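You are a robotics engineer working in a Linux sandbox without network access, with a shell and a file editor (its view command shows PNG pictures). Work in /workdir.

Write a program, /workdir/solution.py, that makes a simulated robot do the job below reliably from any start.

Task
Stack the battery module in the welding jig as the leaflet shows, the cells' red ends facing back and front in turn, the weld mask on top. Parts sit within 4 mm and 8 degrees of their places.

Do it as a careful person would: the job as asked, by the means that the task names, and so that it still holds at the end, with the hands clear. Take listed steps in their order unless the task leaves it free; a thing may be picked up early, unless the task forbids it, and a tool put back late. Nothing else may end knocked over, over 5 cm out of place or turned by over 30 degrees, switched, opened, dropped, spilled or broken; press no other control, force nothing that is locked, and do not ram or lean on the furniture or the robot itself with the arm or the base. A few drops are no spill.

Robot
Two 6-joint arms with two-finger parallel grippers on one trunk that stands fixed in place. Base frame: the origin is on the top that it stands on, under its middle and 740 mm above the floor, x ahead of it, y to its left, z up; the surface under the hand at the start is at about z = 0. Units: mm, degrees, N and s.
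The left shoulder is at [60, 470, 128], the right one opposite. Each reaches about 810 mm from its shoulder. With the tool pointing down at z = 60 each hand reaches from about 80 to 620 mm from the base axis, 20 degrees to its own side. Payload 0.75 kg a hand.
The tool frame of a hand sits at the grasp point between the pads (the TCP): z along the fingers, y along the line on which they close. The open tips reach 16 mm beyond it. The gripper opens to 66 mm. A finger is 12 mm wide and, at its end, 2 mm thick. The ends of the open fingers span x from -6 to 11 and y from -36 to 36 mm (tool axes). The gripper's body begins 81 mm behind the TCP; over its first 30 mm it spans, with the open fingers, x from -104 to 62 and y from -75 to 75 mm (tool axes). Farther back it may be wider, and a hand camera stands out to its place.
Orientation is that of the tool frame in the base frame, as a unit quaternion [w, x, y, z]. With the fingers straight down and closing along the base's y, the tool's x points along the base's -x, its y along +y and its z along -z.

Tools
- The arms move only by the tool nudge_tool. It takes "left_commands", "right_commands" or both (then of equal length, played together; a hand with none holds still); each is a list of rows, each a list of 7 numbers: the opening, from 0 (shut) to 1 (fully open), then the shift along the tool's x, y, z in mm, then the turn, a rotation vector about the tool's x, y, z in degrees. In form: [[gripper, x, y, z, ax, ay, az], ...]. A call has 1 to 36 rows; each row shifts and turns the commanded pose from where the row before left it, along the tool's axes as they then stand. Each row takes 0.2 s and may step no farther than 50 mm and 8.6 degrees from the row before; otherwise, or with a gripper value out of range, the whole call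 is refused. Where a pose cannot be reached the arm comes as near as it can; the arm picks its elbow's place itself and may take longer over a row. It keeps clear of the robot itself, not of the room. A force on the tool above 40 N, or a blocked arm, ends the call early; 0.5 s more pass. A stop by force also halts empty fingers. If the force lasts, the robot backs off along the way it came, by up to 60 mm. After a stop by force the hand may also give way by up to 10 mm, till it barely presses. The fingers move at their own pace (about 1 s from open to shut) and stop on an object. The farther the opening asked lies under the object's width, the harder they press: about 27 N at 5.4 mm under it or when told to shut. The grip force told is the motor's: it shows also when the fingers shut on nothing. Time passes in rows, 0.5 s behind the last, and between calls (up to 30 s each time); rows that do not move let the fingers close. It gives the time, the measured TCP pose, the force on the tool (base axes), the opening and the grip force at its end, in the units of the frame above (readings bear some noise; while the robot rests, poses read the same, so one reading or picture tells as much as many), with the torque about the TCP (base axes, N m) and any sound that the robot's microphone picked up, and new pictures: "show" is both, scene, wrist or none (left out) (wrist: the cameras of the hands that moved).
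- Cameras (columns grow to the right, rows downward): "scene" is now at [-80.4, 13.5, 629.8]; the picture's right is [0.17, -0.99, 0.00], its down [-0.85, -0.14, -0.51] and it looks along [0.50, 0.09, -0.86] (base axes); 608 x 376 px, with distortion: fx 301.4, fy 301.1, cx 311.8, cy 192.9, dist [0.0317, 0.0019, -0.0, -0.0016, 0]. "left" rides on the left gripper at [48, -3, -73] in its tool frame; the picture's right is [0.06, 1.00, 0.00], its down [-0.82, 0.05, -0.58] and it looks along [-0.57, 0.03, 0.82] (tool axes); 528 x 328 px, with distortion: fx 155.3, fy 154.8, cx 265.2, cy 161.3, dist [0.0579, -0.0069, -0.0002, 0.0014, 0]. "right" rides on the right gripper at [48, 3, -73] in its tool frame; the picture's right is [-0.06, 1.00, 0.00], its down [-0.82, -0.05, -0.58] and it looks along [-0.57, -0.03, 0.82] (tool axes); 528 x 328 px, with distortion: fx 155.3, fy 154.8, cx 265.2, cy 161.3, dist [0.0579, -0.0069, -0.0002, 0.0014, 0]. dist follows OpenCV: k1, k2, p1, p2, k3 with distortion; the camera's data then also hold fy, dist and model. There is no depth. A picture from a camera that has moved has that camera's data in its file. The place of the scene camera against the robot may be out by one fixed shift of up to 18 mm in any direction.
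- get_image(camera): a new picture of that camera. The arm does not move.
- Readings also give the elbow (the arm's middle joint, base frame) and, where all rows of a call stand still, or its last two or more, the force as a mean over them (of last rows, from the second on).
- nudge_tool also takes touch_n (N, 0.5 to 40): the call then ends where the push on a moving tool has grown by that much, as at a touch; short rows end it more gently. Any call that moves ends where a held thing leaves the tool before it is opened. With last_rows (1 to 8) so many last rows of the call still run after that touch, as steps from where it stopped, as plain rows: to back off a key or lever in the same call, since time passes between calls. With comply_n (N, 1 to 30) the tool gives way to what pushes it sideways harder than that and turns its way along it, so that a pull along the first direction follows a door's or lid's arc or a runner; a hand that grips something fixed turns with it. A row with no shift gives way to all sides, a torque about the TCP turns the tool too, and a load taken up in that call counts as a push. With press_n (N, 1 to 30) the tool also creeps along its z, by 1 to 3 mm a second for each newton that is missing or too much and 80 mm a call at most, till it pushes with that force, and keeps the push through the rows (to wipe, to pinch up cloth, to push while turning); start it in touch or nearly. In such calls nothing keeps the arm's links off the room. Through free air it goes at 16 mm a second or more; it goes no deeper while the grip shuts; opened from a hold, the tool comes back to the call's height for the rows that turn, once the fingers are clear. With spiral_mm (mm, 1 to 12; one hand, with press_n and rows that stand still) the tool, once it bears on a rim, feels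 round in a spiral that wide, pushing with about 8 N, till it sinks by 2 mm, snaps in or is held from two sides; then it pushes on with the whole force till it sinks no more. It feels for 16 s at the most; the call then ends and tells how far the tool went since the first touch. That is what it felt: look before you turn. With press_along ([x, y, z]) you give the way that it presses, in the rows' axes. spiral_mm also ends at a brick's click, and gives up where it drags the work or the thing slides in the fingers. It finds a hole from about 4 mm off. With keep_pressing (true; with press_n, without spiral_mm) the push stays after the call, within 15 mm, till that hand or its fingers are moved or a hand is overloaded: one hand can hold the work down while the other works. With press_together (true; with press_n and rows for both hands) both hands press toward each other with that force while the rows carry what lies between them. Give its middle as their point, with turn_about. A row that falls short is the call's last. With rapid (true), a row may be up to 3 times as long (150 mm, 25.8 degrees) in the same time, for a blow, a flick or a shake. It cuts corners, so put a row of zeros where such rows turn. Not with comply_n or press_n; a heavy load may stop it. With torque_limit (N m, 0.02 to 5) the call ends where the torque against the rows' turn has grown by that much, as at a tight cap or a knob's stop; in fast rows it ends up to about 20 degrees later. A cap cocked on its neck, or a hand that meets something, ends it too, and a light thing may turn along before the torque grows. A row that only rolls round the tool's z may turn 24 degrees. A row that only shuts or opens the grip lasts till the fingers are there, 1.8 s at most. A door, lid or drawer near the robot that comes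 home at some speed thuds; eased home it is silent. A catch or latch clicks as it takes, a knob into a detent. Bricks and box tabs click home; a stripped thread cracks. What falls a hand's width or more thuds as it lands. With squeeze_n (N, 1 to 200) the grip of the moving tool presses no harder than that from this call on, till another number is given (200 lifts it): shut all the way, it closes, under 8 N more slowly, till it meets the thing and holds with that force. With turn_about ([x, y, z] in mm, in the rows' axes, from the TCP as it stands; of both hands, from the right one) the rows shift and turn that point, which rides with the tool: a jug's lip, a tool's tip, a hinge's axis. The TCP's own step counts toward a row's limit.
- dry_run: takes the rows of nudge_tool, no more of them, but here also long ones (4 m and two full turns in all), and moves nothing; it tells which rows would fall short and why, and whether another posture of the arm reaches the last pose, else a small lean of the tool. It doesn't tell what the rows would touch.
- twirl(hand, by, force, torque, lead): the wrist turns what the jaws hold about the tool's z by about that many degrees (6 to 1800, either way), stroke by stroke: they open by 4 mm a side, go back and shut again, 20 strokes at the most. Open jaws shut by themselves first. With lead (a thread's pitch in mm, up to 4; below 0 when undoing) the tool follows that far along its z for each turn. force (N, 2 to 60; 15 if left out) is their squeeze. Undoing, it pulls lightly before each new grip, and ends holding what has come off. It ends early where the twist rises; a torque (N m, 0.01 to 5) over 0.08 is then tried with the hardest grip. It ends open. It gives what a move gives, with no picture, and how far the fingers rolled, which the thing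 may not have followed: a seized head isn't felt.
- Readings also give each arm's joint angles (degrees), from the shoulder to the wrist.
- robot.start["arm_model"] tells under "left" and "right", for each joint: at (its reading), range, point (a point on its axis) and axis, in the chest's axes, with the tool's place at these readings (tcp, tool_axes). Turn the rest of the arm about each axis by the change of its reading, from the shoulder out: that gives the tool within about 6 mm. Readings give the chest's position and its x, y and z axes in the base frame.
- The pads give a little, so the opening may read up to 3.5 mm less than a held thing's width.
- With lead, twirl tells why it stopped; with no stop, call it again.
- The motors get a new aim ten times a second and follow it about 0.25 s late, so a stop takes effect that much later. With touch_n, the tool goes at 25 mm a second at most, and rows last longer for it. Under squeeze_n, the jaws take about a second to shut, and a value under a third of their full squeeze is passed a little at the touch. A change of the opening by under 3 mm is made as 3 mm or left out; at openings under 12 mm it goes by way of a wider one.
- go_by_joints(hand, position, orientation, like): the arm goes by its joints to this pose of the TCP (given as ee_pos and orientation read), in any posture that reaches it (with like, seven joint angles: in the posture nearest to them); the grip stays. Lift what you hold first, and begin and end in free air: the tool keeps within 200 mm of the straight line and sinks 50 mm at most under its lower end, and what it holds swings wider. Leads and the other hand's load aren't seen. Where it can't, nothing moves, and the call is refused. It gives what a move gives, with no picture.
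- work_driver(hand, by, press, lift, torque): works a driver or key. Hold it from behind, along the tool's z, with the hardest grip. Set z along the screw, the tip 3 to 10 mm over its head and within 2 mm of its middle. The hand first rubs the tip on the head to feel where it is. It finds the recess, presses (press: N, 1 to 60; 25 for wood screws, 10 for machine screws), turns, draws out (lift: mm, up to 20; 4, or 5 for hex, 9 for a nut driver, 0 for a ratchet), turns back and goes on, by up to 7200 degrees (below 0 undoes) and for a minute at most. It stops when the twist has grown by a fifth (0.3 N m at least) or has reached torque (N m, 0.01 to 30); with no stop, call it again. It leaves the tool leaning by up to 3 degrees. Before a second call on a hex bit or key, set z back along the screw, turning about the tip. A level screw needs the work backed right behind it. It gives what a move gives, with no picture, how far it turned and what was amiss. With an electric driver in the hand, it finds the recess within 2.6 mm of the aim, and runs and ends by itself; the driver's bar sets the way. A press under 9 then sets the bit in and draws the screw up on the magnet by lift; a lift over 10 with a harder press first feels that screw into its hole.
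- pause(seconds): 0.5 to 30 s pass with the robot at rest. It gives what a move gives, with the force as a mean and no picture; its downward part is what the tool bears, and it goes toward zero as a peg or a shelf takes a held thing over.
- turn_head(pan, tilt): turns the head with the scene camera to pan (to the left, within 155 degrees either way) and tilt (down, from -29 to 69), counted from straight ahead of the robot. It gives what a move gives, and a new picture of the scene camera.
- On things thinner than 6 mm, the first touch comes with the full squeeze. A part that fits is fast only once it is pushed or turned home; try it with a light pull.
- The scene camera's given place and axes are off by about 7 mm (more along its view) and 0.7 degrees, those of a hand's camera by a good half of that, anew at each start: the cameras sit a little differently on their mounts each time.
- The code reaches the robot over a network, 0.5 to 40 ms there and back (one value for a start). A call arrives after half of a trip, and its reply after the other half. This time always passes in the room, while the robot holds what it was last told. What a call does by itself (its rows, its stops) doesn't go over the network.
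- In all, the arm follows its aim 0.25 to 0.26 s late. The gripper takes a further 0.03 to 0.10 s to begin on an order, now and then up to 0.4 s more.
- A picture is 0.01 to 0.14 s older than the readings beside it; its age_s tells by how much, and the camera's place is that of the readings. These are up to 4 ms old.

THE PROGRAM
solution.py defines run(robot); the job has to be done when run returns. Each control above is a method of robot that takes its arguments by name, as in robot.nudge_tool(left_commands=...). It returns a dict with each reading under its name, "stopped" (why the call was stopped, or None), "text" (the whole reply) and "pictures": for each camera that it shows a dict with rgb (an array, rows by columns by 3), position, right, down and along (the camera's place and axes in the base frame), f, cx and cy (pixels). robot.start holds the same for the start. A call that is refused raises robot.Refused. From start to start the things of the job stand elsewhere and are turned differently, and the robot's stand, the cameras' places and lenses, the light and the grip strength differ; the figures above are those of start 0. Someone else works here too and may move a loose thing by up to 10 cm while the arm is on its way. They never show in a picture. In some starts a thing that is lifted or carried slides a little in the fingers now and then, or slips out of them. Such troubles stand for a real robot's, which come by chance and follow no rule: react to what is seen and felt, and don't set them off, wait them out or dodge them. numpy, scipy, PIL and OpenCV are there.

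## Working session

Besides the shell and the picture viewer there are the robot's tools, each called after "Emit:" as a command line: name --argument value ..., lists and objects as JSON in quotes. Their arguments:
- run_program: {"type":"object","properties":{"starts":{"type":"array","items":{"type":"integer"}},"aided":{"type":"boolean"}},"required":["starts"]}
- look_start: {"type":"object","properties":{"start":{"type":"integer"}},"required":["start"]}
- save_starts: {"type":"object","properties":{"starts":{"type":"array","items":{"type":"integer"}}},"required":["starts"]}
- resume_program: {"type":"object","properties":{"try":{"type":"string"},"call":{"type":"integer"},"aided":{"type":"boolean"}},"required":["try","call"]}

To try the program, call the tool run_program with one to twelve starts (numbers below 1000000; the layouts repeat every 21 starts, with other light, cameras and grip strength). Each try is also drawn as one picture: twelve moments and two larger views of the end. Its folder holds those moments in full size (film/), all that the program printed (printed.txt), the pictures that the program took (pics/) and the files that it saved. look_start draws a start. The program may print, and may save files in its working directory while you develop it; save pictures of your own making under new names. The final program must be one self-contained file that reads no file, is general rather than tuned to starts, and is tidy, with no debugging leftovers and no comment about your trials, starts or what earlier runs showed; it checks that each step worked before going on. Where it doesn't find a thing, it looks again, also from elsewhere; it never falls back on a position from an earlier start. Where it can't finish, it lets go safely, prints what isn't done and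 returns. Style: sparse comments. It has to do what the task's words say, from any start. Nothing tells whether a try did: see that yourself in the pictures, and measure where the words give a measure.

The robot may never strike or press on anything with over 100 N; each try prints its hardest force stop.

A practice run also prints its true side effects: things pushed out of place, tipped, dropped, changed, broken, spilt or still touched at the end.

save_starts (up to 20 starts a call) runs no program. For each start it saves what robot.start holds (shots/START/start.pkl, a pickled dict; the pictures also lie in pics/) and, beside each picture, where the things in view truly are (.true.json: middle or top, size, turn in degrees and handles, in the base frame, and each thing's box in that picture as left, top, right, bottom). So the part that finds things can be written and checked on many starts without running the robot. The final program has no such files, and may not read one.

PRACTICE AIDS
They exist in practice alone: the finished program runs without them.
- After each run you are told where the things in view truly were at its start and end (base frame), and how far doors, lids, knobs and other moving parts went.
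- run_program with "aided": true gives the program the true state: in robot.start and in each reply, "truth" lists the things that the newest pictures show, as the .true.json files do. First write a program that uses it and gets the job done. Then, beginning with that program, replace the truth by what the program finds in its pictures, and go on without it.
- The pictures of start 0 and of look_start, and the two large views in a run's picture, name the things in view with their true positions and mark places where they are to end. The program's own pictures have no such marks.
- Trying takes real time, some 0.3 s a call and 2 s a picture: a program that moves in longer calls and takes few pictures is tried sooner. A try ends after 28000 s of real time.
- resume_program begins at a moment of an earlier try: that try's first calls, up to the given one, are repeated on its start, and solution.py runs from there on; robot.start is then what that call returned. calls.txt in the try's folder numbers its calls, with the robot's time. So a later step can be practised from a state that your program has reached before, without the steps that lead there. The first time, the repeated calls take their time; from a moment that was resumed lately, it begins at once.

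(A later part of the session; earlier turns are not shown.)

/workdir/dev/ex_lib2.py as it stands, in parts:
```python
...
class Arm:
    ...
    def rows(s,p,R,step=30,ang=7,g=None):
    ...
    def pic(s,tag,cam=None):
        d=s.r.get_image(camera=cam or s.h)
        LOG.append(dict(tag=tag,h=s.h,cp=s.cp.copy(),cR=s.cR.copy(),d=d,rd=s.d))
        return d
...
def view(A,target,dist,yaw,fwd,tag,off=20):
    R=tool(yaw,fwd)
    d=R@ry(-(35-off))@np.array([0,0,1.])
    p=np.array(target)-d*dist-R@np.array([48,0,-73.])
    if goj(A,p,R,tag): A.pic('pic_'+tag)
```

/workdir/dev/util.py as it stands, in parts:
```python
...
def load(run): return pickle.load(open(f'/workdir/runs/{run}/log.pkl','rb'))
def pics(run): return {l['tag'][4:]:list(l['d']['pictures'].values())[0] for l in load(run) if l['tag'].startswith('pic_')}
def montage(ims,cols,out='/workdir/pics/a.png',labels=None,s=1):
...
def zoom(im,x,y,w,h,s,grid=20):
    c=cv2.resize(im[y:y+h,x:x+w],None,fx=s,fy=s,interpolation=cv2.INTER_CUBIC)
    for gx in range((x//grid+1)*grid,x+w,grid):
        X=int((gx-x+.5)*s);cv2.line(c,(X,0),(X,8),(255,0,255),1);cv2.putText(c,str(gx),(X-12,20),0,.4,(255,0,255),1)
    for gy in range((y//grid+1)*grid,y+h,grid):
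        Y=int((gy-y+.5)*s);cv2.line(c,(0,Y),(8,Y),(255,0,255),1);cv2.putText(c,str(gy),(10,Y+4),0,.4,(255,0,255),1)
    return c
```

View /workdir/pics/a.png

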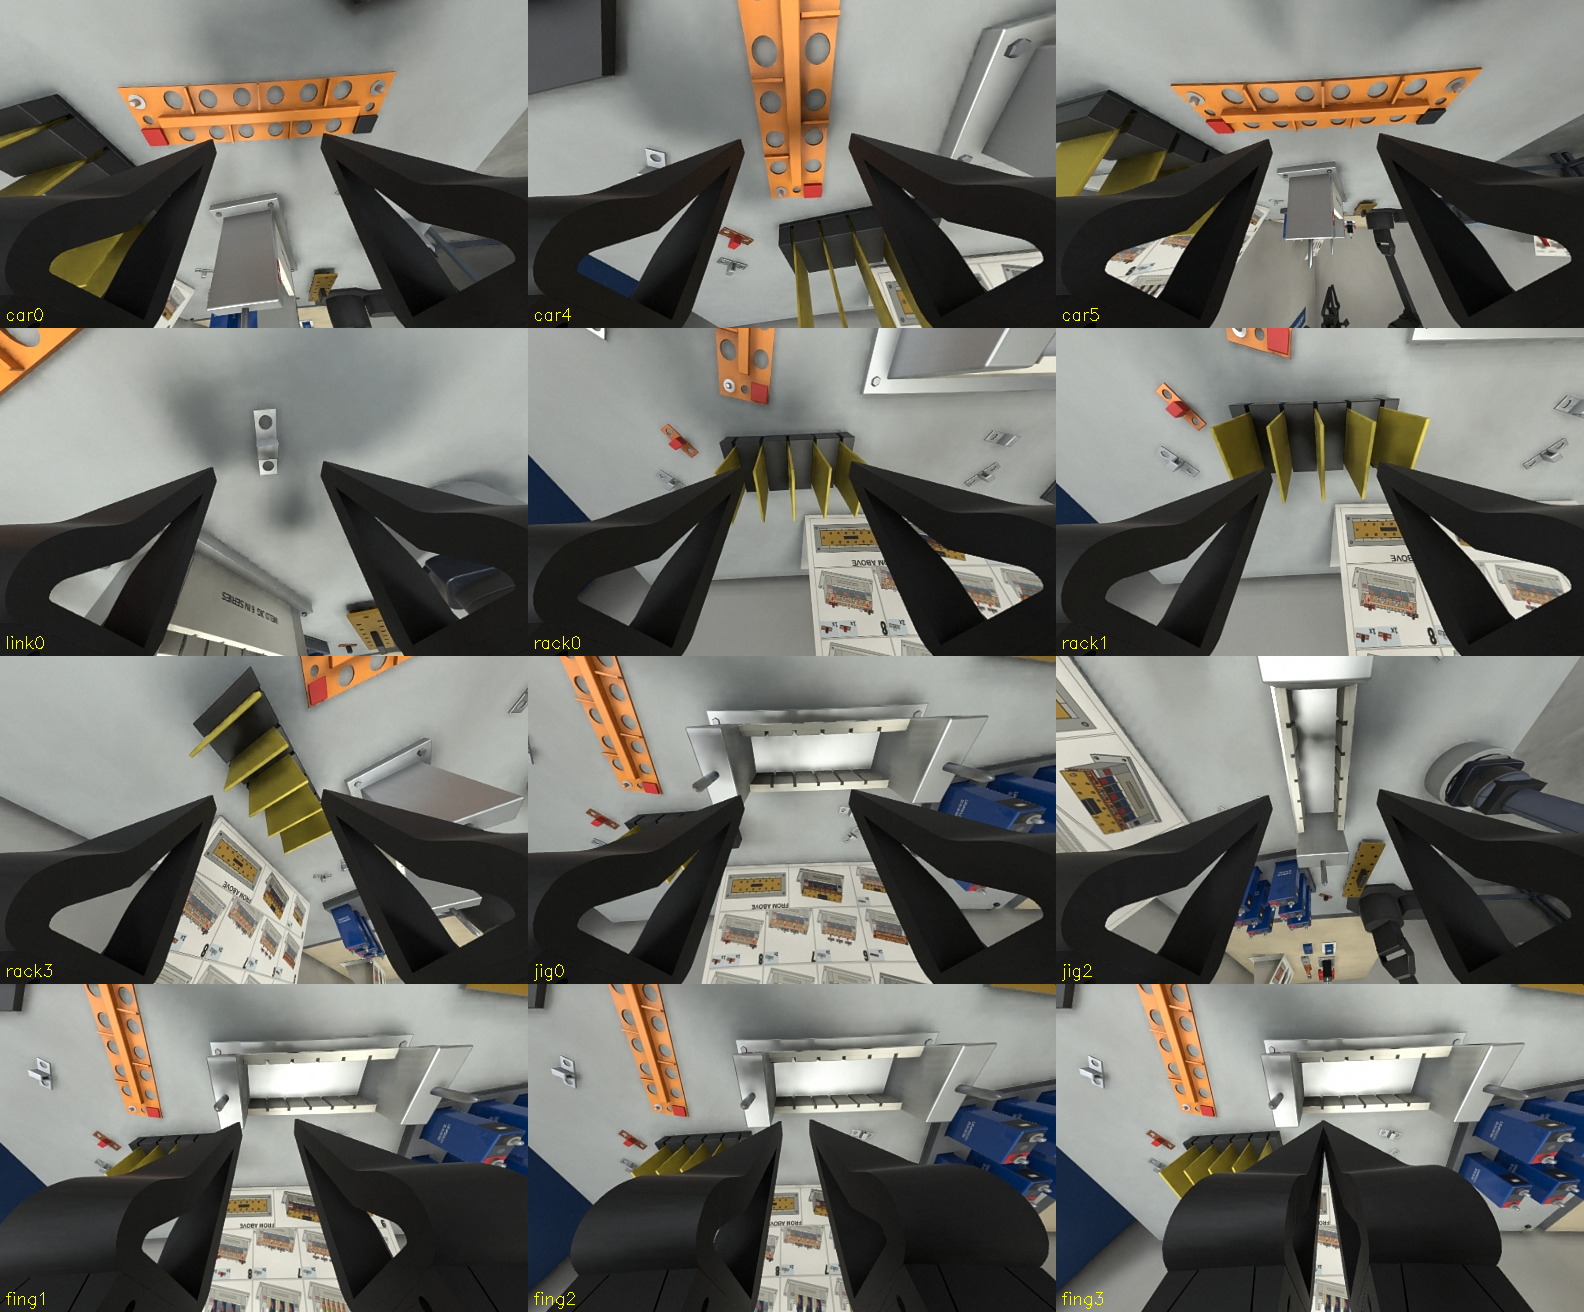

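View /workdir/pics/b.png

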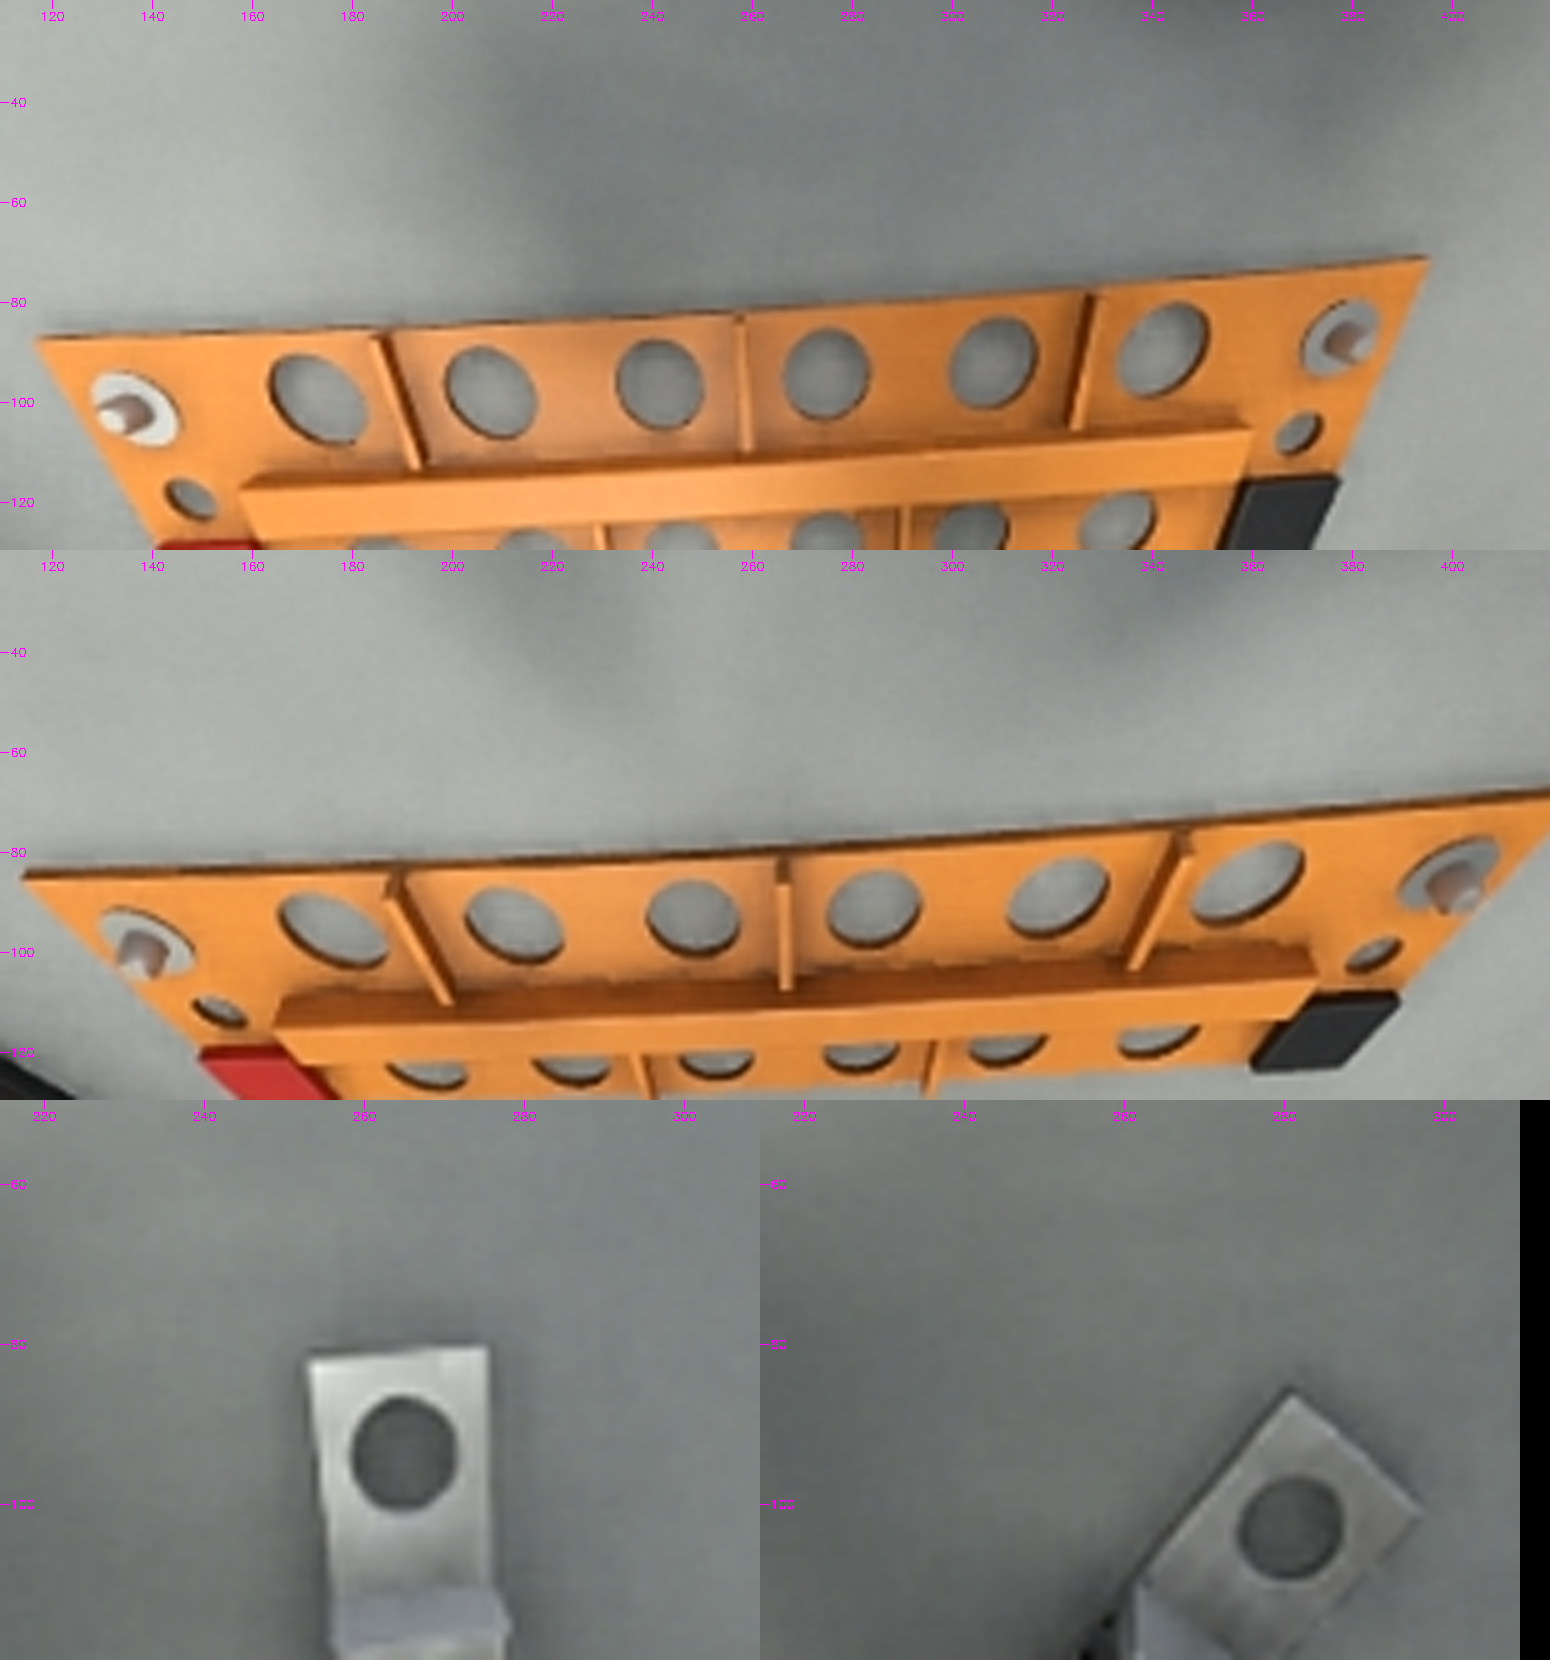

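```bash
mkdir -p /workdir/src; cd /workdir; cat > src/a_geom.py <<'EOF'
import cv2
import numpy as np
from scipy.spatial.transform import Rotation

RAD = np.pi / 180


# ---------------------------------------------------------------- geometry

def rot(vec):
    return cv2.Rodrigues(np.asarray(vec, float) * RAD)[0]


def rotvec(R):
    return Rotation.from_matrix(R).as_rotvec(degrees=True)


def pose(p=(0, 0, 0), R=None, yaw=0.0):
    T = np.eye(4)
    T[:3, :3] = rot([0, 0, yaw]) if R is None else R
    T[:3, 3] = p
    return T


def inv(T):
    return pose(-T[:3, :3].T @ T[:3, 3], T[:3, :3].T)


def apply(T, X):
    return np.asarray(X, float) @ T[:3, :3].T + T[:3, 3]


def twist(x):
    return pose(x[:3], rot(x[3:]))


def untwist(T):
    return np.r_[T[:3, 3], rotvec(T[:3, :3])]


def skew(v):
    return np.array([[0, -v[2], v[1]], [v[2], 0, -v[0]], [-v[1], v[0], 0.0]])


def adjoint(T):
    R = T[:3, :3]
    return np.block([[R, skew(T[:3, 3]) @ R * RAD], [np.zeros((3, 3)), R]])


def spread(sigmas, frame=None):
    """Covariance of a small motion (mm, degrees) whose sigmas are given in `frame`."""
    A = np.diag(np.asarray(sigmas, float))
    if frame is not None:
        A = adjoint(frame) @ A
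    return A @ A.T


def yaw_of(T):
    return np.degrees(np.arctan2(T[1, 0] - T[0, 1], T[0, 0] + T[1, 1]))


def wrap(a, period=360):
    return (a + period / 2) % period - period / 2


def flat(T, z=None):
    return pose([T[0, 3], T[1, 3], T[2, 3] if z is None else z], yaw=yaw_of(T))


def tilt_of(T):
    return np.degrees(np.arccos(np.clip(T[2, 2], -1, 1)))


def norm(v, axis=None):
    return np.linalg.norm(v, axis=axis)


def rigid(R):
    u, _, v = np.linalg.svd(np.asarray(R, float))
    return u @ v
EOF
cat > src/b_shape.py <<'EOF'


# ---------------------------------------------------------------- shapes

ANY, BRIGHT, DARK, BLUE, WARM, RED = range(6)
CHANNEL = np.array([[0, 0, 0], [.4, .4, .2], [-.4, -.4, -.2], [-1.3, 0, 1.3], [.7, .4, -1.1], [1.2, -1.2, 0]], np.float32)


class Shape:
    """Edge samples to look for in a picture, and solid boxes that hide them."""

    def __init__(self, step=3.0):
        self.step = step
        self.rows = []
        self.solids = []

    def line(self, a, b, out=(0, 0, 0), kind=ANY, trim=1.5, step=None, weight=1.0):
        a, b = np.array(a, float), np.array(b, float)
        length = norm(b - a)
        t = (b - a) / length
        trim = min(trim, length / 3)
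        for s in np.linspace(trim, length - trim, self.count((length - 2 * trim) / (step or self.step))):
            self.rows.append([*(a + s * t), *t, *out, kind, weight, 0])

    def count(self, n):
        return int(n) + 2

    def ring(self, x, y, z, r, kind=ANY, hole=False, n=14, weight=1.0):
        for a in (np.arange(n) + .5) * 2 * np.pi / n:
            c, s = np.cos(a), np.sin(a)
            side = -1 if hole else 1
            self.rows.append([x + r * c, y + r * s, z, -s, c, 0, side * c, side * s, 0, kind, weight, 0])

    def rect(self, x0, x1, y0, y1, z, kind=ANY, **kw):
        for x, o in ((x0, -1), (x1, 1)):
            self.line((x, y0, z), (x, y1, z), (o, 0, 0), kind, **kw)
        for y, o in ((y0, -1), (y1, 1)):
            self.line((x0, y, z), (x1, y, z), (0, o, 0), kind, **kw)

    def rod(self, x, y, z0, z1, r, kind=ANY, weight=1.0):
        for z in np.linspace(z0, z1, self.count((z1 - z0) / self.step)):
            for side in (-r, r):
                self.rows.append([x, y, z, 0, 0, 1, 0, 0, 0, kind, weight, side])

    def solid(self, x0, x1, y0, y1, z0, z1):
        self.solids.append([[min(x0, x1), min(y0, y1), z0], [max(x0, x1), max(y0, y1), z1]])

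    def block(self, x0, x1, y0, y1, z0, z1, kind=ANY, foot=False, **kw):
        (x0, x1), (y0, y1) = sorted((x0, x1)), sorted((y0, y1))
        self.solid(x0, x1, y0, y1, z0, z1)
        for z, up in [(z1, 1)] + [(z0, -1)] * foot:
            for x, o in ((x0, -1), (x1, 1)):
                self.line((x, y0, z), (x, y1, z), (o, 0, up), kind, **kw)
            for y, o in ((y0, -1), (y1, 1)):
                self.line((x0, y, z), (x1, y, z), (0, o, up), kind, **kw)
        if z1 - z0 > 6:
            for x, ox in ((x0, -1), (x1, 1)):
                for y, oy in ((y0, -1), (y1, 1)):
                    self.line((x, y, z0), (x, y, z1), (ox, oy, 0), kind, **kw)

    def done(self):
        r = np.array(self.rows, float).reshape(-1, 12)
        self.point, self.along, self.out = r[:, :3], r[:, 3:6], r[:, 6:9]
        self.kind, self.weight, self.radius = r[:, 9].astype(int), r[:, 10], r[:, 11]
        self.boxes = np.array(self.solids, float).reshape(-1, 2, 3)
        return self


def blocked(eye, X, boxes, grow=-0.25):
    """Which of the sight lines from eye to X pass through one of the boxes."""
    if not len(boxes) or not len(X):
        return np.zeros(len(X), bool)
    d = X - eye
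    k = (1 / np.where(np.abs(d) < 1e-6, 1e-6, d))[:, None]
    a, b = (boxes[:, 0] - grow - eye) * k, (boxes[:, 1] + grow - eye) * k
    near, far = np.minimum(a, b).max(2), np.maximum(a, b).min(2)
    return ((near < far) & (far > 0) & (near < 1)).any(1)
EOF
cat > src/c_view.py <<'EOF'


# ---------------------------------------------------------------- pictures

class View:
    """One picture; T is the camera's pose as far as it is known."""

    def __init__(self, pic):
        self.f = np.array([pic['f'], pic.get('fy', pic['f'])])
        self.c = np.array([pic['cx'], pic['cy']])
        self.dist = np.array(pic.get('dist', [0] * 5), float)
        self.T = pose(pic['position'], rigid(np.array([pic['right'], pic['down'], pic['along']]).T))
        rgb = np.asarray(pic['rgb'], np.float32)
        self.h, self.w = rgb.shape[:2]
        self.hidden = np.zeros((self.h, self.w), np.uint8)
        px = rgb[::3, ::3].reshape(-1, 3)
        level = px.mean(1)
        grey = px[(level > np.percentile(level, 55)) & (level < 240) & (np.ptp(px, axis=1) < .3 * level)]
        self.rgb = rgb * (160 / np.maximum(np.median(grey if len(grey) > 50 else px, axis=0), 20)).astype(np.float32)
        smooth = cv2.GaussianBlur(self.rgb, (0, 0), .6)
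        self.gx = cv2.Scharr(smooth, -1, 1, 0) / 32
        self.gy = cv2.Scharr(smooth, -1, 0, 1) / 32

    def project(self, X):
        z = np.maximum(X[..., 2], 1e-3)
        x, y = np.clip(X[..., 0] / z, -2.4, 2.4), np.clip(X[..., 1] / z, -2.4, 2.4)
        k1, k2, p1, p2, k3 = self.dist
        r = x * x + y * y
        s = np.minimum(r, 5.0)
        g = 1 + s * (k1 + s * (k2 + s * k3))
        return np.stack([x * g + 2 * p1 * x * y + p2 * (r + 2 * x * x),
                         y * g + p1 * (r + 2 * y * y) + 2 * p2 * x * y], -1) * self.f + self.c

    def pixels(self, X):
        return self.project(apply(inv(self.T), X))

    def rays(self, uv):
        uv = np.asarray(uv, float).reshape(-1, 2)
        d = np.c_[(uv - self.c) / self.f, np.ones(len(uv))]
        for _ in range(12):
            d[:, :2] += .85 * (uv - self.project(d)) / self.f
        return d @ self.T[:3, :3].T

    def on_level(self, uv, z):
        d = self.rays(uv)
        return self.T[:3, 3] + d * ((z - self.T[2, 3]) / np.minimum(d[:, 2], -1e-3))[:, None]

    def inside(self, uv, margin=3):
        u, v = uv[..., 0], uv[..., 1]
        ok = (u > margin) & (v > margin) & (u < self.w - 1 - margin) & (v < self.h - 1 - margin)
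        return ok & (self.hidden[np.where(ok, v + .5, 0).astype(int), np.where(ok, u + .5, 0).astype(int)] == 0)

    @staticmethod
    def sample(image, uv):
        m = np.ascontiguousarray(uv.reshape(len(uv), -1, 2), np.float32)
        out = cv2.remap(image, m, None, cv2.INTER_LINEAR, borderMode=cv2.BORDER_REPLICATE)
        return out.reshape(uv.shape[:-1] + image.shape[2:])


class Edges:
    """The edge samples of a shape that a view shows when the shape has pose T in the camera's frame."""

    def __init__(self, view, shape, T, others=()):
        self.view = view
        eye = inv(T)[:3, 3]
        X, out = shape.point.copy(), shape.out.copy()
        rod = shape.radius != 0
        side = np.cross(shape.along[rod], eye - X[rod])
        side /= norm(side, 1)[:, None] + 1e-9
        X[rod] += side * shape.radius[rod, None]
        out[rod] = side * np.sign(shape.radius[rod, None])
        C = apply(T, X)
        uv = view.project(C)
        idx = np.flatnonzero((C[:, 2] > 8) & view.inside(uv))
        idx = idx[~blocked(eye, X[idx], shape.boxes)]
        for other, To in others:
            back = inv(To)
            idx = idx[~blocked(back[:3, 3], apply(back, C[idx]), other.boxes, 1.0)]
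        X, C, uv, out = X[idx], C[idx], uv[idx], out[idx]
        R = T[:3, :3]
        D = np.stack([(view.project(C + .05 * R[:, i]) - uv) / .05 for i in range(3)], -1)
        t = np.einsum('nij,nj->ni', D, shape.along[idx])
        stretch = norm(t, 1) + 1e-9
        n = np.c_[t[:, 1], -t[:, 0]] / stretch[:, None]
        n *= np.where(np.einsum('ni,nij,nj->n', n, D, out) < 0, -1, 1)[:, None]
        facing = out * (eye - X)
        crease = (facing > 0).sum(1) > 1
        self.kind = np.where(crease, ANY, shape.kind[idx])
        self.weight = shape.weight[idx] * np.minimum(1, stretch * shape.step / 2.5)
        self.J2 = np.concatenate([D, np.cross(X[:, None], D) * RAD], 2)
        self.J = np.einsum('ni,nij->nj', n, self.J2)
        self.idx, self.X, self.uv, self.n = idx, X, uv, n

    def response(self, uv, keep=slice(None)):
        """Strength of the expected edge at uv (samples by places by 2)."""
        n, kind = self.n[keep].astype(np.float32), self.kind[keep]
        gx, gy = View.sample(self.view.gx, uv), View.sample(self.view.gy, uv)
        nx, ny = n[:, 0, None, None], n[:, 1, None, None]
        across, beside = gx * nx + gy * ny, gx * ny - gy * nx
        w = CHANNEL[kind][:, None]
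        free = (kind == ANY)[:, None]
        a = np.where(free, np.sqrt((across ** 2).mean(2)), -(across * w).sum(2))
        b = np.where(free, np.sqrt((beside ** 2).mean(2)), np.abs((beside * w).sum(2)))
        return np.maximum(a, 0), b

    def match(self, reach):
        """Offset along each normal to the likeliest edge, and how sure it is."""
        s = np.arange(-np.ceil(reach.max() + 1), np.ceil(reach.max() + 1) + .1, .5)
        a, b = self.response(self.uv[:, None] + s[None, :, None] * self.n[:, None])
        a = cv2.GaussianBlur(a.astype(np.float32), (5, 1), .8)
        mid = a[:, 1:-1]
        good = np.maximum(mid - .8 * b[:, 1:-1] - 1, 0)
        sure = good / (good + 4) * ((mid > a[:, :-2]) & (mid >= a[:, 2:]))
        k = (sure * np.exp(-2 * (s[1:-1] / reach[:, None]) ** 2)).argmax(1)
        i = np.arange(len(k))
        lo, top, hi = a[i, k], a[i, k + 1], a[i, k + 2]
        d = s[k + 1] + .25 * np.clip((hi - lo) / np.maximum(2 * top - lo - hi, 1e-6), -1, 1)
        return d, sure[i, k] * (np.abs(d) < reach)


class Fit:
    """Pose T of a shape in the camera's frame, refined on its edges from a guess with covariance `prior`."""

    def __init__(self, view, shape, guess, prior, others=(), wide=True):
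        self.view, self.shape, self.guess, self.others = view, shape, guess, others
        self.prior = prior + 1e-8 * np.eye(6)
        self.T, self.cov, self.score, self.seen, self.support = guess, self.prior, 0.0, 0.0, 0.0
        starts = self.seeds() if wide else [guess]
        tried = [self.refine(T) for T in starts]
        tried = [t for t in tried if t]
        if tried:
            _, self.T, self.cov, self.score, self.seen, self.edges, self.offset = max(tried, key=lambda t: t[0])
            self.support = self.score * self.seen

    def seeds(self, count=4):
        e = Edges(self.view, self.shape, self.guess, self.others)
        if len(e.uv) < 8:
            return []
        keep = np.unique(np.linspace(0, len(e.uv) - 1, 260).astype(int))
        L = np.linalg.cholesky(self.prior)
        _, sv, V = np.linalg.svd((e.J2[keep] @ L).reshape(-1, 6) / np.sqrt(len(keep)), full_matrices=False)
        if sv[0] < .7:
            return [self.guess]
        pitch = 1.3
        while np.prod(2 * np.floor(2.8 * sv / pitch) + 1) > 9000:
            pitch *= 1.1
        axes = [np.arange(-m, m + 1) * pitch / s for m, s in zip(np.floor(2.8 * sv / pitch), np.maximum(sv, 1e-6))]
        grid = np.stack(np.meshgrid(*axes, indexing='ij'), -1).reshape(-1, 6)
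        grid = grid[norm(grid, 1) < 3.3]
        x = grid @ V @ L.T
        shift = np.einsum('nij,hj->nhi', e.J2[keep], x)
        a, b = e.response(e.uv[keep, None] + shift, keep)
        good = np.maximum(a - .8 * b - 1, 0)
        w = e.weight[keep]
        score = w @ (good / (good + 4)) / w.sum() - .004 * (grid ** 2).sum(1)
        out = [self.guess]
        for _ in range(count):
            k = score.argmax()
            out.append(self.guess @ twist(x[k]))
            score[np.sqrt(((shift - shift[:, k:k + 1]) ** 2).sum(2).mean(0)) < 2.2 * pitch] = -1
        return out

    def refine(self, T):
        info = np.linalg.inv(self.prior)
        for reach in (4.0, 3.0, 2.2, 1.8, 1.5, 1.5):
            e = Edges(self.view, self.shape, T, self.others)
            if len(e.uv) < 8:
                return None
            d, sure = e.match(np.full(len(e.uv), reach))
            x0, x = untwist(inv(self.guess) @ T), np.zeros(6)
            for _ in range(3):
                w = e.weight * sure / (1 + ((d - e.J @ x) / (.3 * reach)) ** 2)
                w *= min(1, 150 / (w.sum() + 1e-6)) / .7 ** 2
                H = e.J.T @ (e.J * w[:, None]) + info
                x = np.linalg.solve(H, e.J.T @ (w * d) - info @ x0)
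            T = T @ twist(x)
        r = d - e.J @ x
        seen = e.weight.sum()
        score = (e.weight * sure * np.exp(-.5 * (r / .6) ** 2)).sum() / seen
        return score - .003 * (x0 @ info @ x0), T, np.linalg.inv(H), score, seen, e, np.where(sure > .2, r, np.nan)
EOF
cat > dev/core.py <<'EOF'
import sys,pickle,json,time
sys.path.insert(0,'/workdir/dev')
for f in ('a_geom','b_shape','c_view'): exec(compile(open(f'/workdir/src/{f}.py').read(),f,'exec'))
from util import load,pics,montage,zoom,start
np.set_printoptions(precision=2,suppress=True,linewidth=200)
def draw(view,fits,s=3,crop=None,guess=False):
    im=np.clip(view.rgb,0,255).astype('uint8').copy()
    im[view.hidden>0]=im[view.hidden>0]//2+np.array([0,50,0],'uint8')
    im=cv2.resize(im,None,fx=s,fy=s,interpolation=cv2.INTER_CUBIC)
    for f in fits:
        if guess:
            for u in Edges(view,f.shape,f.guess,f.others).uv: cv2.circle(im,tuple(np.round((u+.5)*s-.5).astype(int).tolist()),0,(0,255,255),-1)
        if not hasattr(f,'edges'): continue
        for u,r in zip(f.edges.uv,f.offset):
            c=(255,0,0) if np.isnan(r) else (0,200,0) if abs(r)<.5 else (255,0,255)
            cv2.circle(im,tuple(np.round((u+.5)*s-.5).astype(int).tolist()),1,c,-1)
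    if crop: im=im[int(crop[1]*s):int((crop[1]+crop[3])*s),int(crop[0]*s):int((crop[0]+crop[2])*s)]
    return im
def dark_mask(v):
    m=(cv2.GaussianBlur(v.rgb.max(2),(0,0),1.5)<75).astype('uint8');m[:118]=0
    m=cv2.morphologyEx(m,cv2.MORPH_OPEN,np.ones((5,5)))
    n,l=cv2.connectedComponents(m);keep=set(l[-3,:])|set(l[200:,0])|set(l[200:,-1]);keep.discard(0)
    v.hidden=cv2.dilate(np.isin(l,list(keep)).astype('uint8'),np.ones((9,9)))
def geomfit(build,g,free,items,iters=4,fix=None,verbose=True):
    """items: list of [view,T,prior,others]; joint refinement of geometry parameters and poses"""
    counts=[];orig=Shape.count
    def rec(self,n): c=orig(self,n);counts.append(c);return c
    g=dict(g)
    for it in range(iters):
        counts.clear();Shape.count=rec;S=build(g);dS=[]
        for k in free:
            c=iter(counts);Shape.count=lambda self,n:next(c)
            dS.append(build({**g,k:g[k]+.01}))
        Shape.count=orig
        H=np.eye(len(free))*.02;b=np.zeros(len(free));fits=[]
        for item in items:
            v,T,prior,others=item[:4]
            f=Fit(v,S,T,prior,others,wide=it==0);fits.append(f)
            if f.score<.15: continue
            item[1]=f.T;e=Edges(v,S,f.T,others);d,sure=e.match(np.full(len(e.uv),2.5 if it<2 else 1.5))
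            Jg=[]
            for s2 in dS:
                dX=(s2.point-S.point)[e.idx]/.01;dr=(s2.radius-S.radius)[e.idx]/.01
                rad=S.radius[e.idx];dX=dX+(e.X-S.point[e.idx])*(dr/np.where(rad==0,1,rad))[:,None]
                Jg.append((e.J[:,:3]*dX).sum(1))
            Jg=np.array(Jg).T;w=e.weight*sure/(1+(d/.6)**2)
            A=e.J.T@(e.J*w[:,None])+np.linalg.inv(prior+1e-8*np.eye(6))*.3;B=e.J.T@(Jg*w[:,None])
            H+=Jg.T@(Jg*w[:,None])-B.T@np.linalg.solve(A,B);b+=Jg.T@(w*d)-B.T@np.linalg.solve(A,e.J.T@(w*d))
        x=np.linalg.solve(H,b);sd=np.sqrt(np.diag(np.linalg.inv(H)))*.5
        for k,dx in zip(free,x): g[k]+=dx
        if verbose and it in(0,iters-1): print(' '.join(f'{k}={g[k]:.2f}({s:.2f})' for k,s in zip(free,sd)));print('  scores',np.array([f.score for f in fits]))
    return g,fits
EOF
cat > dev/g_jig.py <<'EOF'
from core import *
g=dict(BL=152.5,BW=55.6,BH=14,PI=98.1,PO=127.7,PW=40,PH=123.2,WI=29.8,WO=40,WH=72.2,SP=33,SD=34.5,SW=2,PY=115.3,NH=158,NR=4,BX=44,BY=141)
def jig(g):
    globals().update(g);s=Shape()
    s.block(-BW,BW,-BL,BL,0,BH,step=5)
    for e in (-1,1):
        s.block(-PW,PW,e*PI,e*PO,BH,PH,step=4)
        s.rod(0,e*PY,PH+3,NH,NR,DARK)
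        s.line((e*WO,-PI,WH),(e*WO,PI,WH),(e,0,1),step=4)
        s.solid(e*SD,e*WO,-PI,PI,BH,WH)
        for k in range(6):
            y0,y1=max((k-3)*SP+SW,-PI) if k else -PI,(k-2)*SP-SW if k<5 else PI
            s.solid(e*WI,e*WO,y0,y1,BH,WH)
            s.line((e*WI,y0,WH),(e*WI,y1,WH),(-e,0,1))
            s.line((e*WI,y0,BH),(e*WI,y1,BH),(-e,0,1),step=5)
        for k in range(-2,3):
            for o in (-1,1):
                s.line((e*WI,k*SP+o*SW,WH),(e*SD,k*SP+o*SW,WH),(0,-o,0),BRIGHT,trim=1.2)
                s.line((e*WI,k*SP+o*SW,BH+8),(e*WI,k*SP+o*SW,WH),(0,-o,0),BRIGHT,step=5)
            s.line((e*SD,k*SP-SW,WH),(e*SD,k*SP+SW,WH),(-e,0,0),BRIGHT)
        for o in (-1,1): s.line((e*WI,o*PI,WH),(e*WO,o*PI,WH),(0,o,0))
    return s.done()
if __name__=='__main__':
    items=[];names=[]
    for run,J in (('005_start0',pose([253,72,0])),('006_start10',pose([251,-29,0]))):
        for k,p in pics(run).items():
            if k[:3] in('jig','pos','fin'):
                v=View(p);dark_mask(v);T=inv(v.T)@J
                items.append([v,T,spread([8,8,5,2,2,2],inv(T)),()]);names.append(k)
    t=time.time();free=[k for k in g if k not in('SP','NH','BX','BY')]
    g,fits=geomfit(jig,g,free,items,5);print(time.time()-t)
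    for k,f in zip(names,fits): print(k,untwist(f.view.T@f.T),round(f.score,2))
    montage([draw(fits[i].view,[fits[i]],2,(60,0,420,200)) for i in (0,1,3,8,10,11,12,14)],2)
EOF
cd dev; python3 g_jig.py
```

```text
BL=153.28(0.14) BW=55.62(0.05) BH=12.50(0.99) PI=98.23(0.06) PO=127.95(0.08) PW=40.21(0.03) PH=123.00(0.98) WI=29.67(0.02) WO=40.84(0.04) WH=71.94(0.98) SD=34.60(0.04) SW=2.23(0.02) PY=115.42(0.09) NR=4.05(0.02)
  scores [0.56 0.54 0.59 0.54 0.53 0.52 0.58 0.56 0.42 0.41 0.29 0.49 0.51 0.49 0.51 0.48 0.33 0.48 0.5  0.5  0.52 0.52]
BL=153.48(0.13) BW=55.62(0.05) BH=11.99(0.99) PI=98.16(0.06) PO=127.75(0.08) PW=40.24(0.03) PH=123.10(0.98) WI=29.51(0.02) WO=41.09(0.03) WH=72.14(0.98) SD=34.63(0.04) SW=2.32(0.02) PY=115.40(0.09) NR=4.06(0.02)
  scores [0.64 0.6  0.67 0.55 0.61 0.57 0.65 0.66 0.56 0.56 0.32 0.61 0.59 0.58 0.58 0.57 0.56 0.57 0.58 0.58 0.6  0.59]
11.692911148071289
jig0 [244.83  72.54 -15.97   0.24   1.73  -0.93] 0.64
jig1 [252.48  76.4  -17.73   1.19   1.24  -0.54] 0.6
jig2 [243.55  70.24 -18.23   0.24   1.73  -1.03] 0.67
jig3 [236.87  68.31 -17.17  -0.15   1.94  -1.07] 0.55
jig4 [235.64  71.01 -14.41   0.24   1.75  -0.95] 0.61
jig5 [237.69  69.92 -15.5    0.36   2.09  -0.77] 0.57
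jig6 [245.33  73.51 -14.96  -0.08   1.31  -0.68] 0.65
jig7 [248.63  75.81 -16.79   0.78   1.46  -0.62] 0.66
jigc0 [245.7   72.36 -12.69   0.54   1.76  -0.64] 0.56
jigc1 [247.26  71.92 -11.59   0.35   1.68  -0.47] 0.56
jigc2 [248.23  70.1   -2.15  -0.51   1.71  -0.39] 0.32
post [241.57  67.17 -15.    -0.13   2.13  -0.86] 0.61
jig0 [264.69 -31.86  -9.28  -1.67  -2.82  -2.09] 0.59
jig1 [263.12 -29.42  -9.94  -1.09  -2.75  -2.07] 0.58
jig2 [261.13 -29.58  -8.73  -1.45  -3.22  -2.34] 0.58
jig3 [261.2  -30.46  -9.03  -1.89  -2.75  -1.84] 0.57
jig4 [259.5  -30.42  -6.77  -1.88  -3.01  -1.8 ] 0.56
jig5 [263.68 -31.03  -8.84  -1.82  -2.79  -1.71] 0.57
fing0 [267.41 -32.06 -10.5   -1.59  -2.88  -2.05] 0.58
fing1 [267.39 -32.34 -10.57  -1.76  -2.93  -2.12] 0.58
fing2 [267.29 -32.04 -10.9   -1.53  -2.88  -2.13] 0.6
fing3 [267.23 -31.98 -11.01  -1.5   -2.89  -2.14] 0.59
```

View /workdir/pics/a.png

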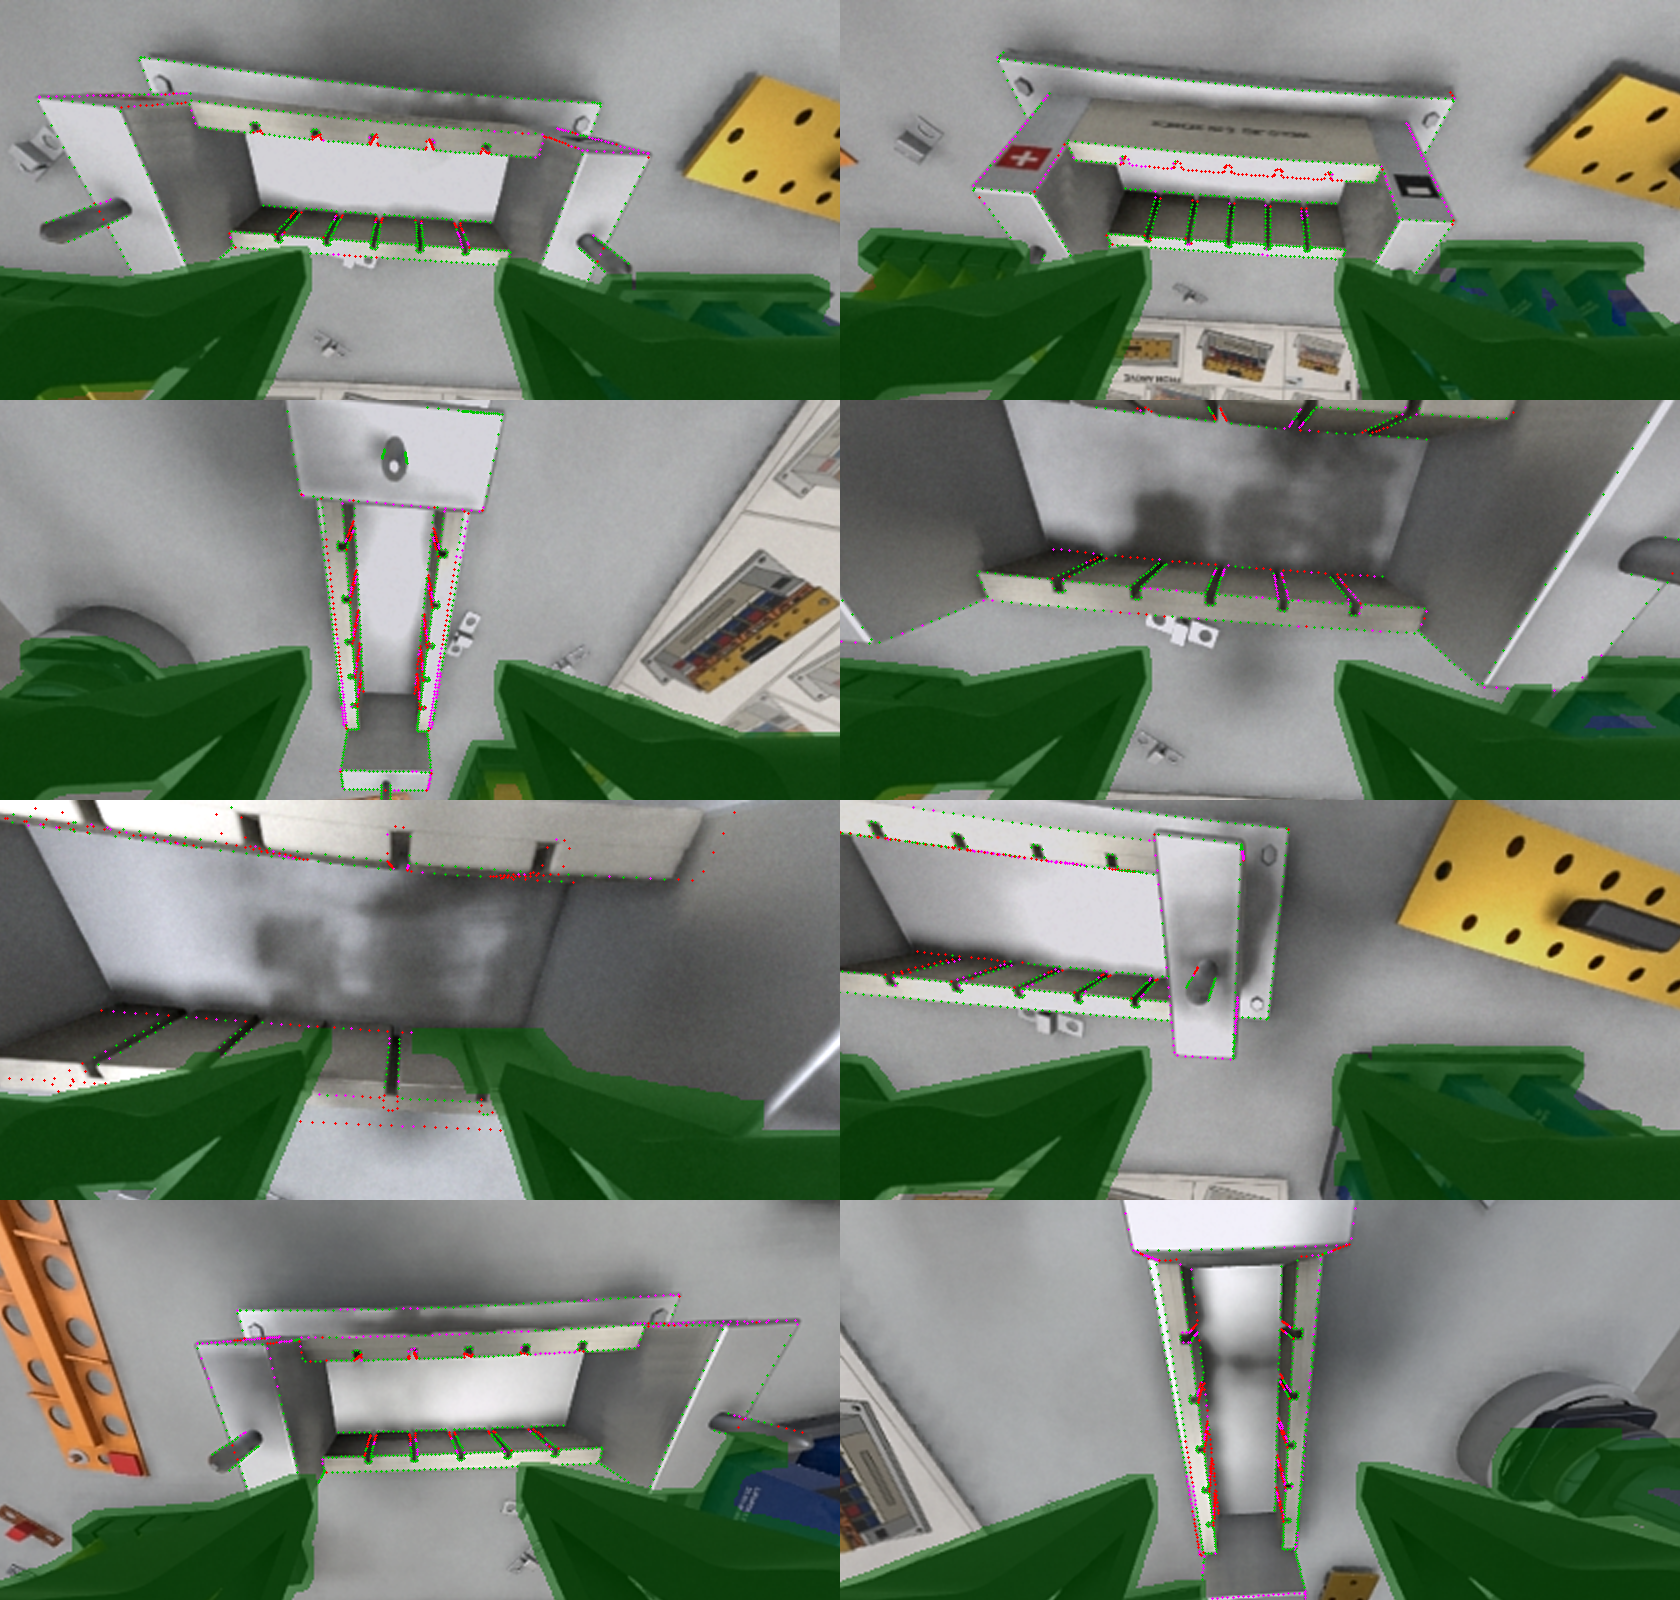

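```bash
cd /workdir/dev
python3 -c "
from core import *
P=pics('006_start10');Q=pics('005_start0')
def br(im): return (255*(im/255.)**.6).astype('uint8')
a=zoom(br(P['link0']['rgb']),0,120,528,208,3)
b=zoom(br(Q['term1']['rgb']),0,120,528,208,3)
c=np.hstack([zoom(br(P['fing2']['rgb']),135,120,264,208,3),zoom(br(P['fing3']['rgb']),135,120,264,208,3)])
montage([np.vstack([a,b,c])],1)
for l in load('006_start10'):
    if 'fing' in l['tag']: print(l['rd']['right_gripper_width'])
"
```

```text
50.0
32.9
17.0
0.0
```

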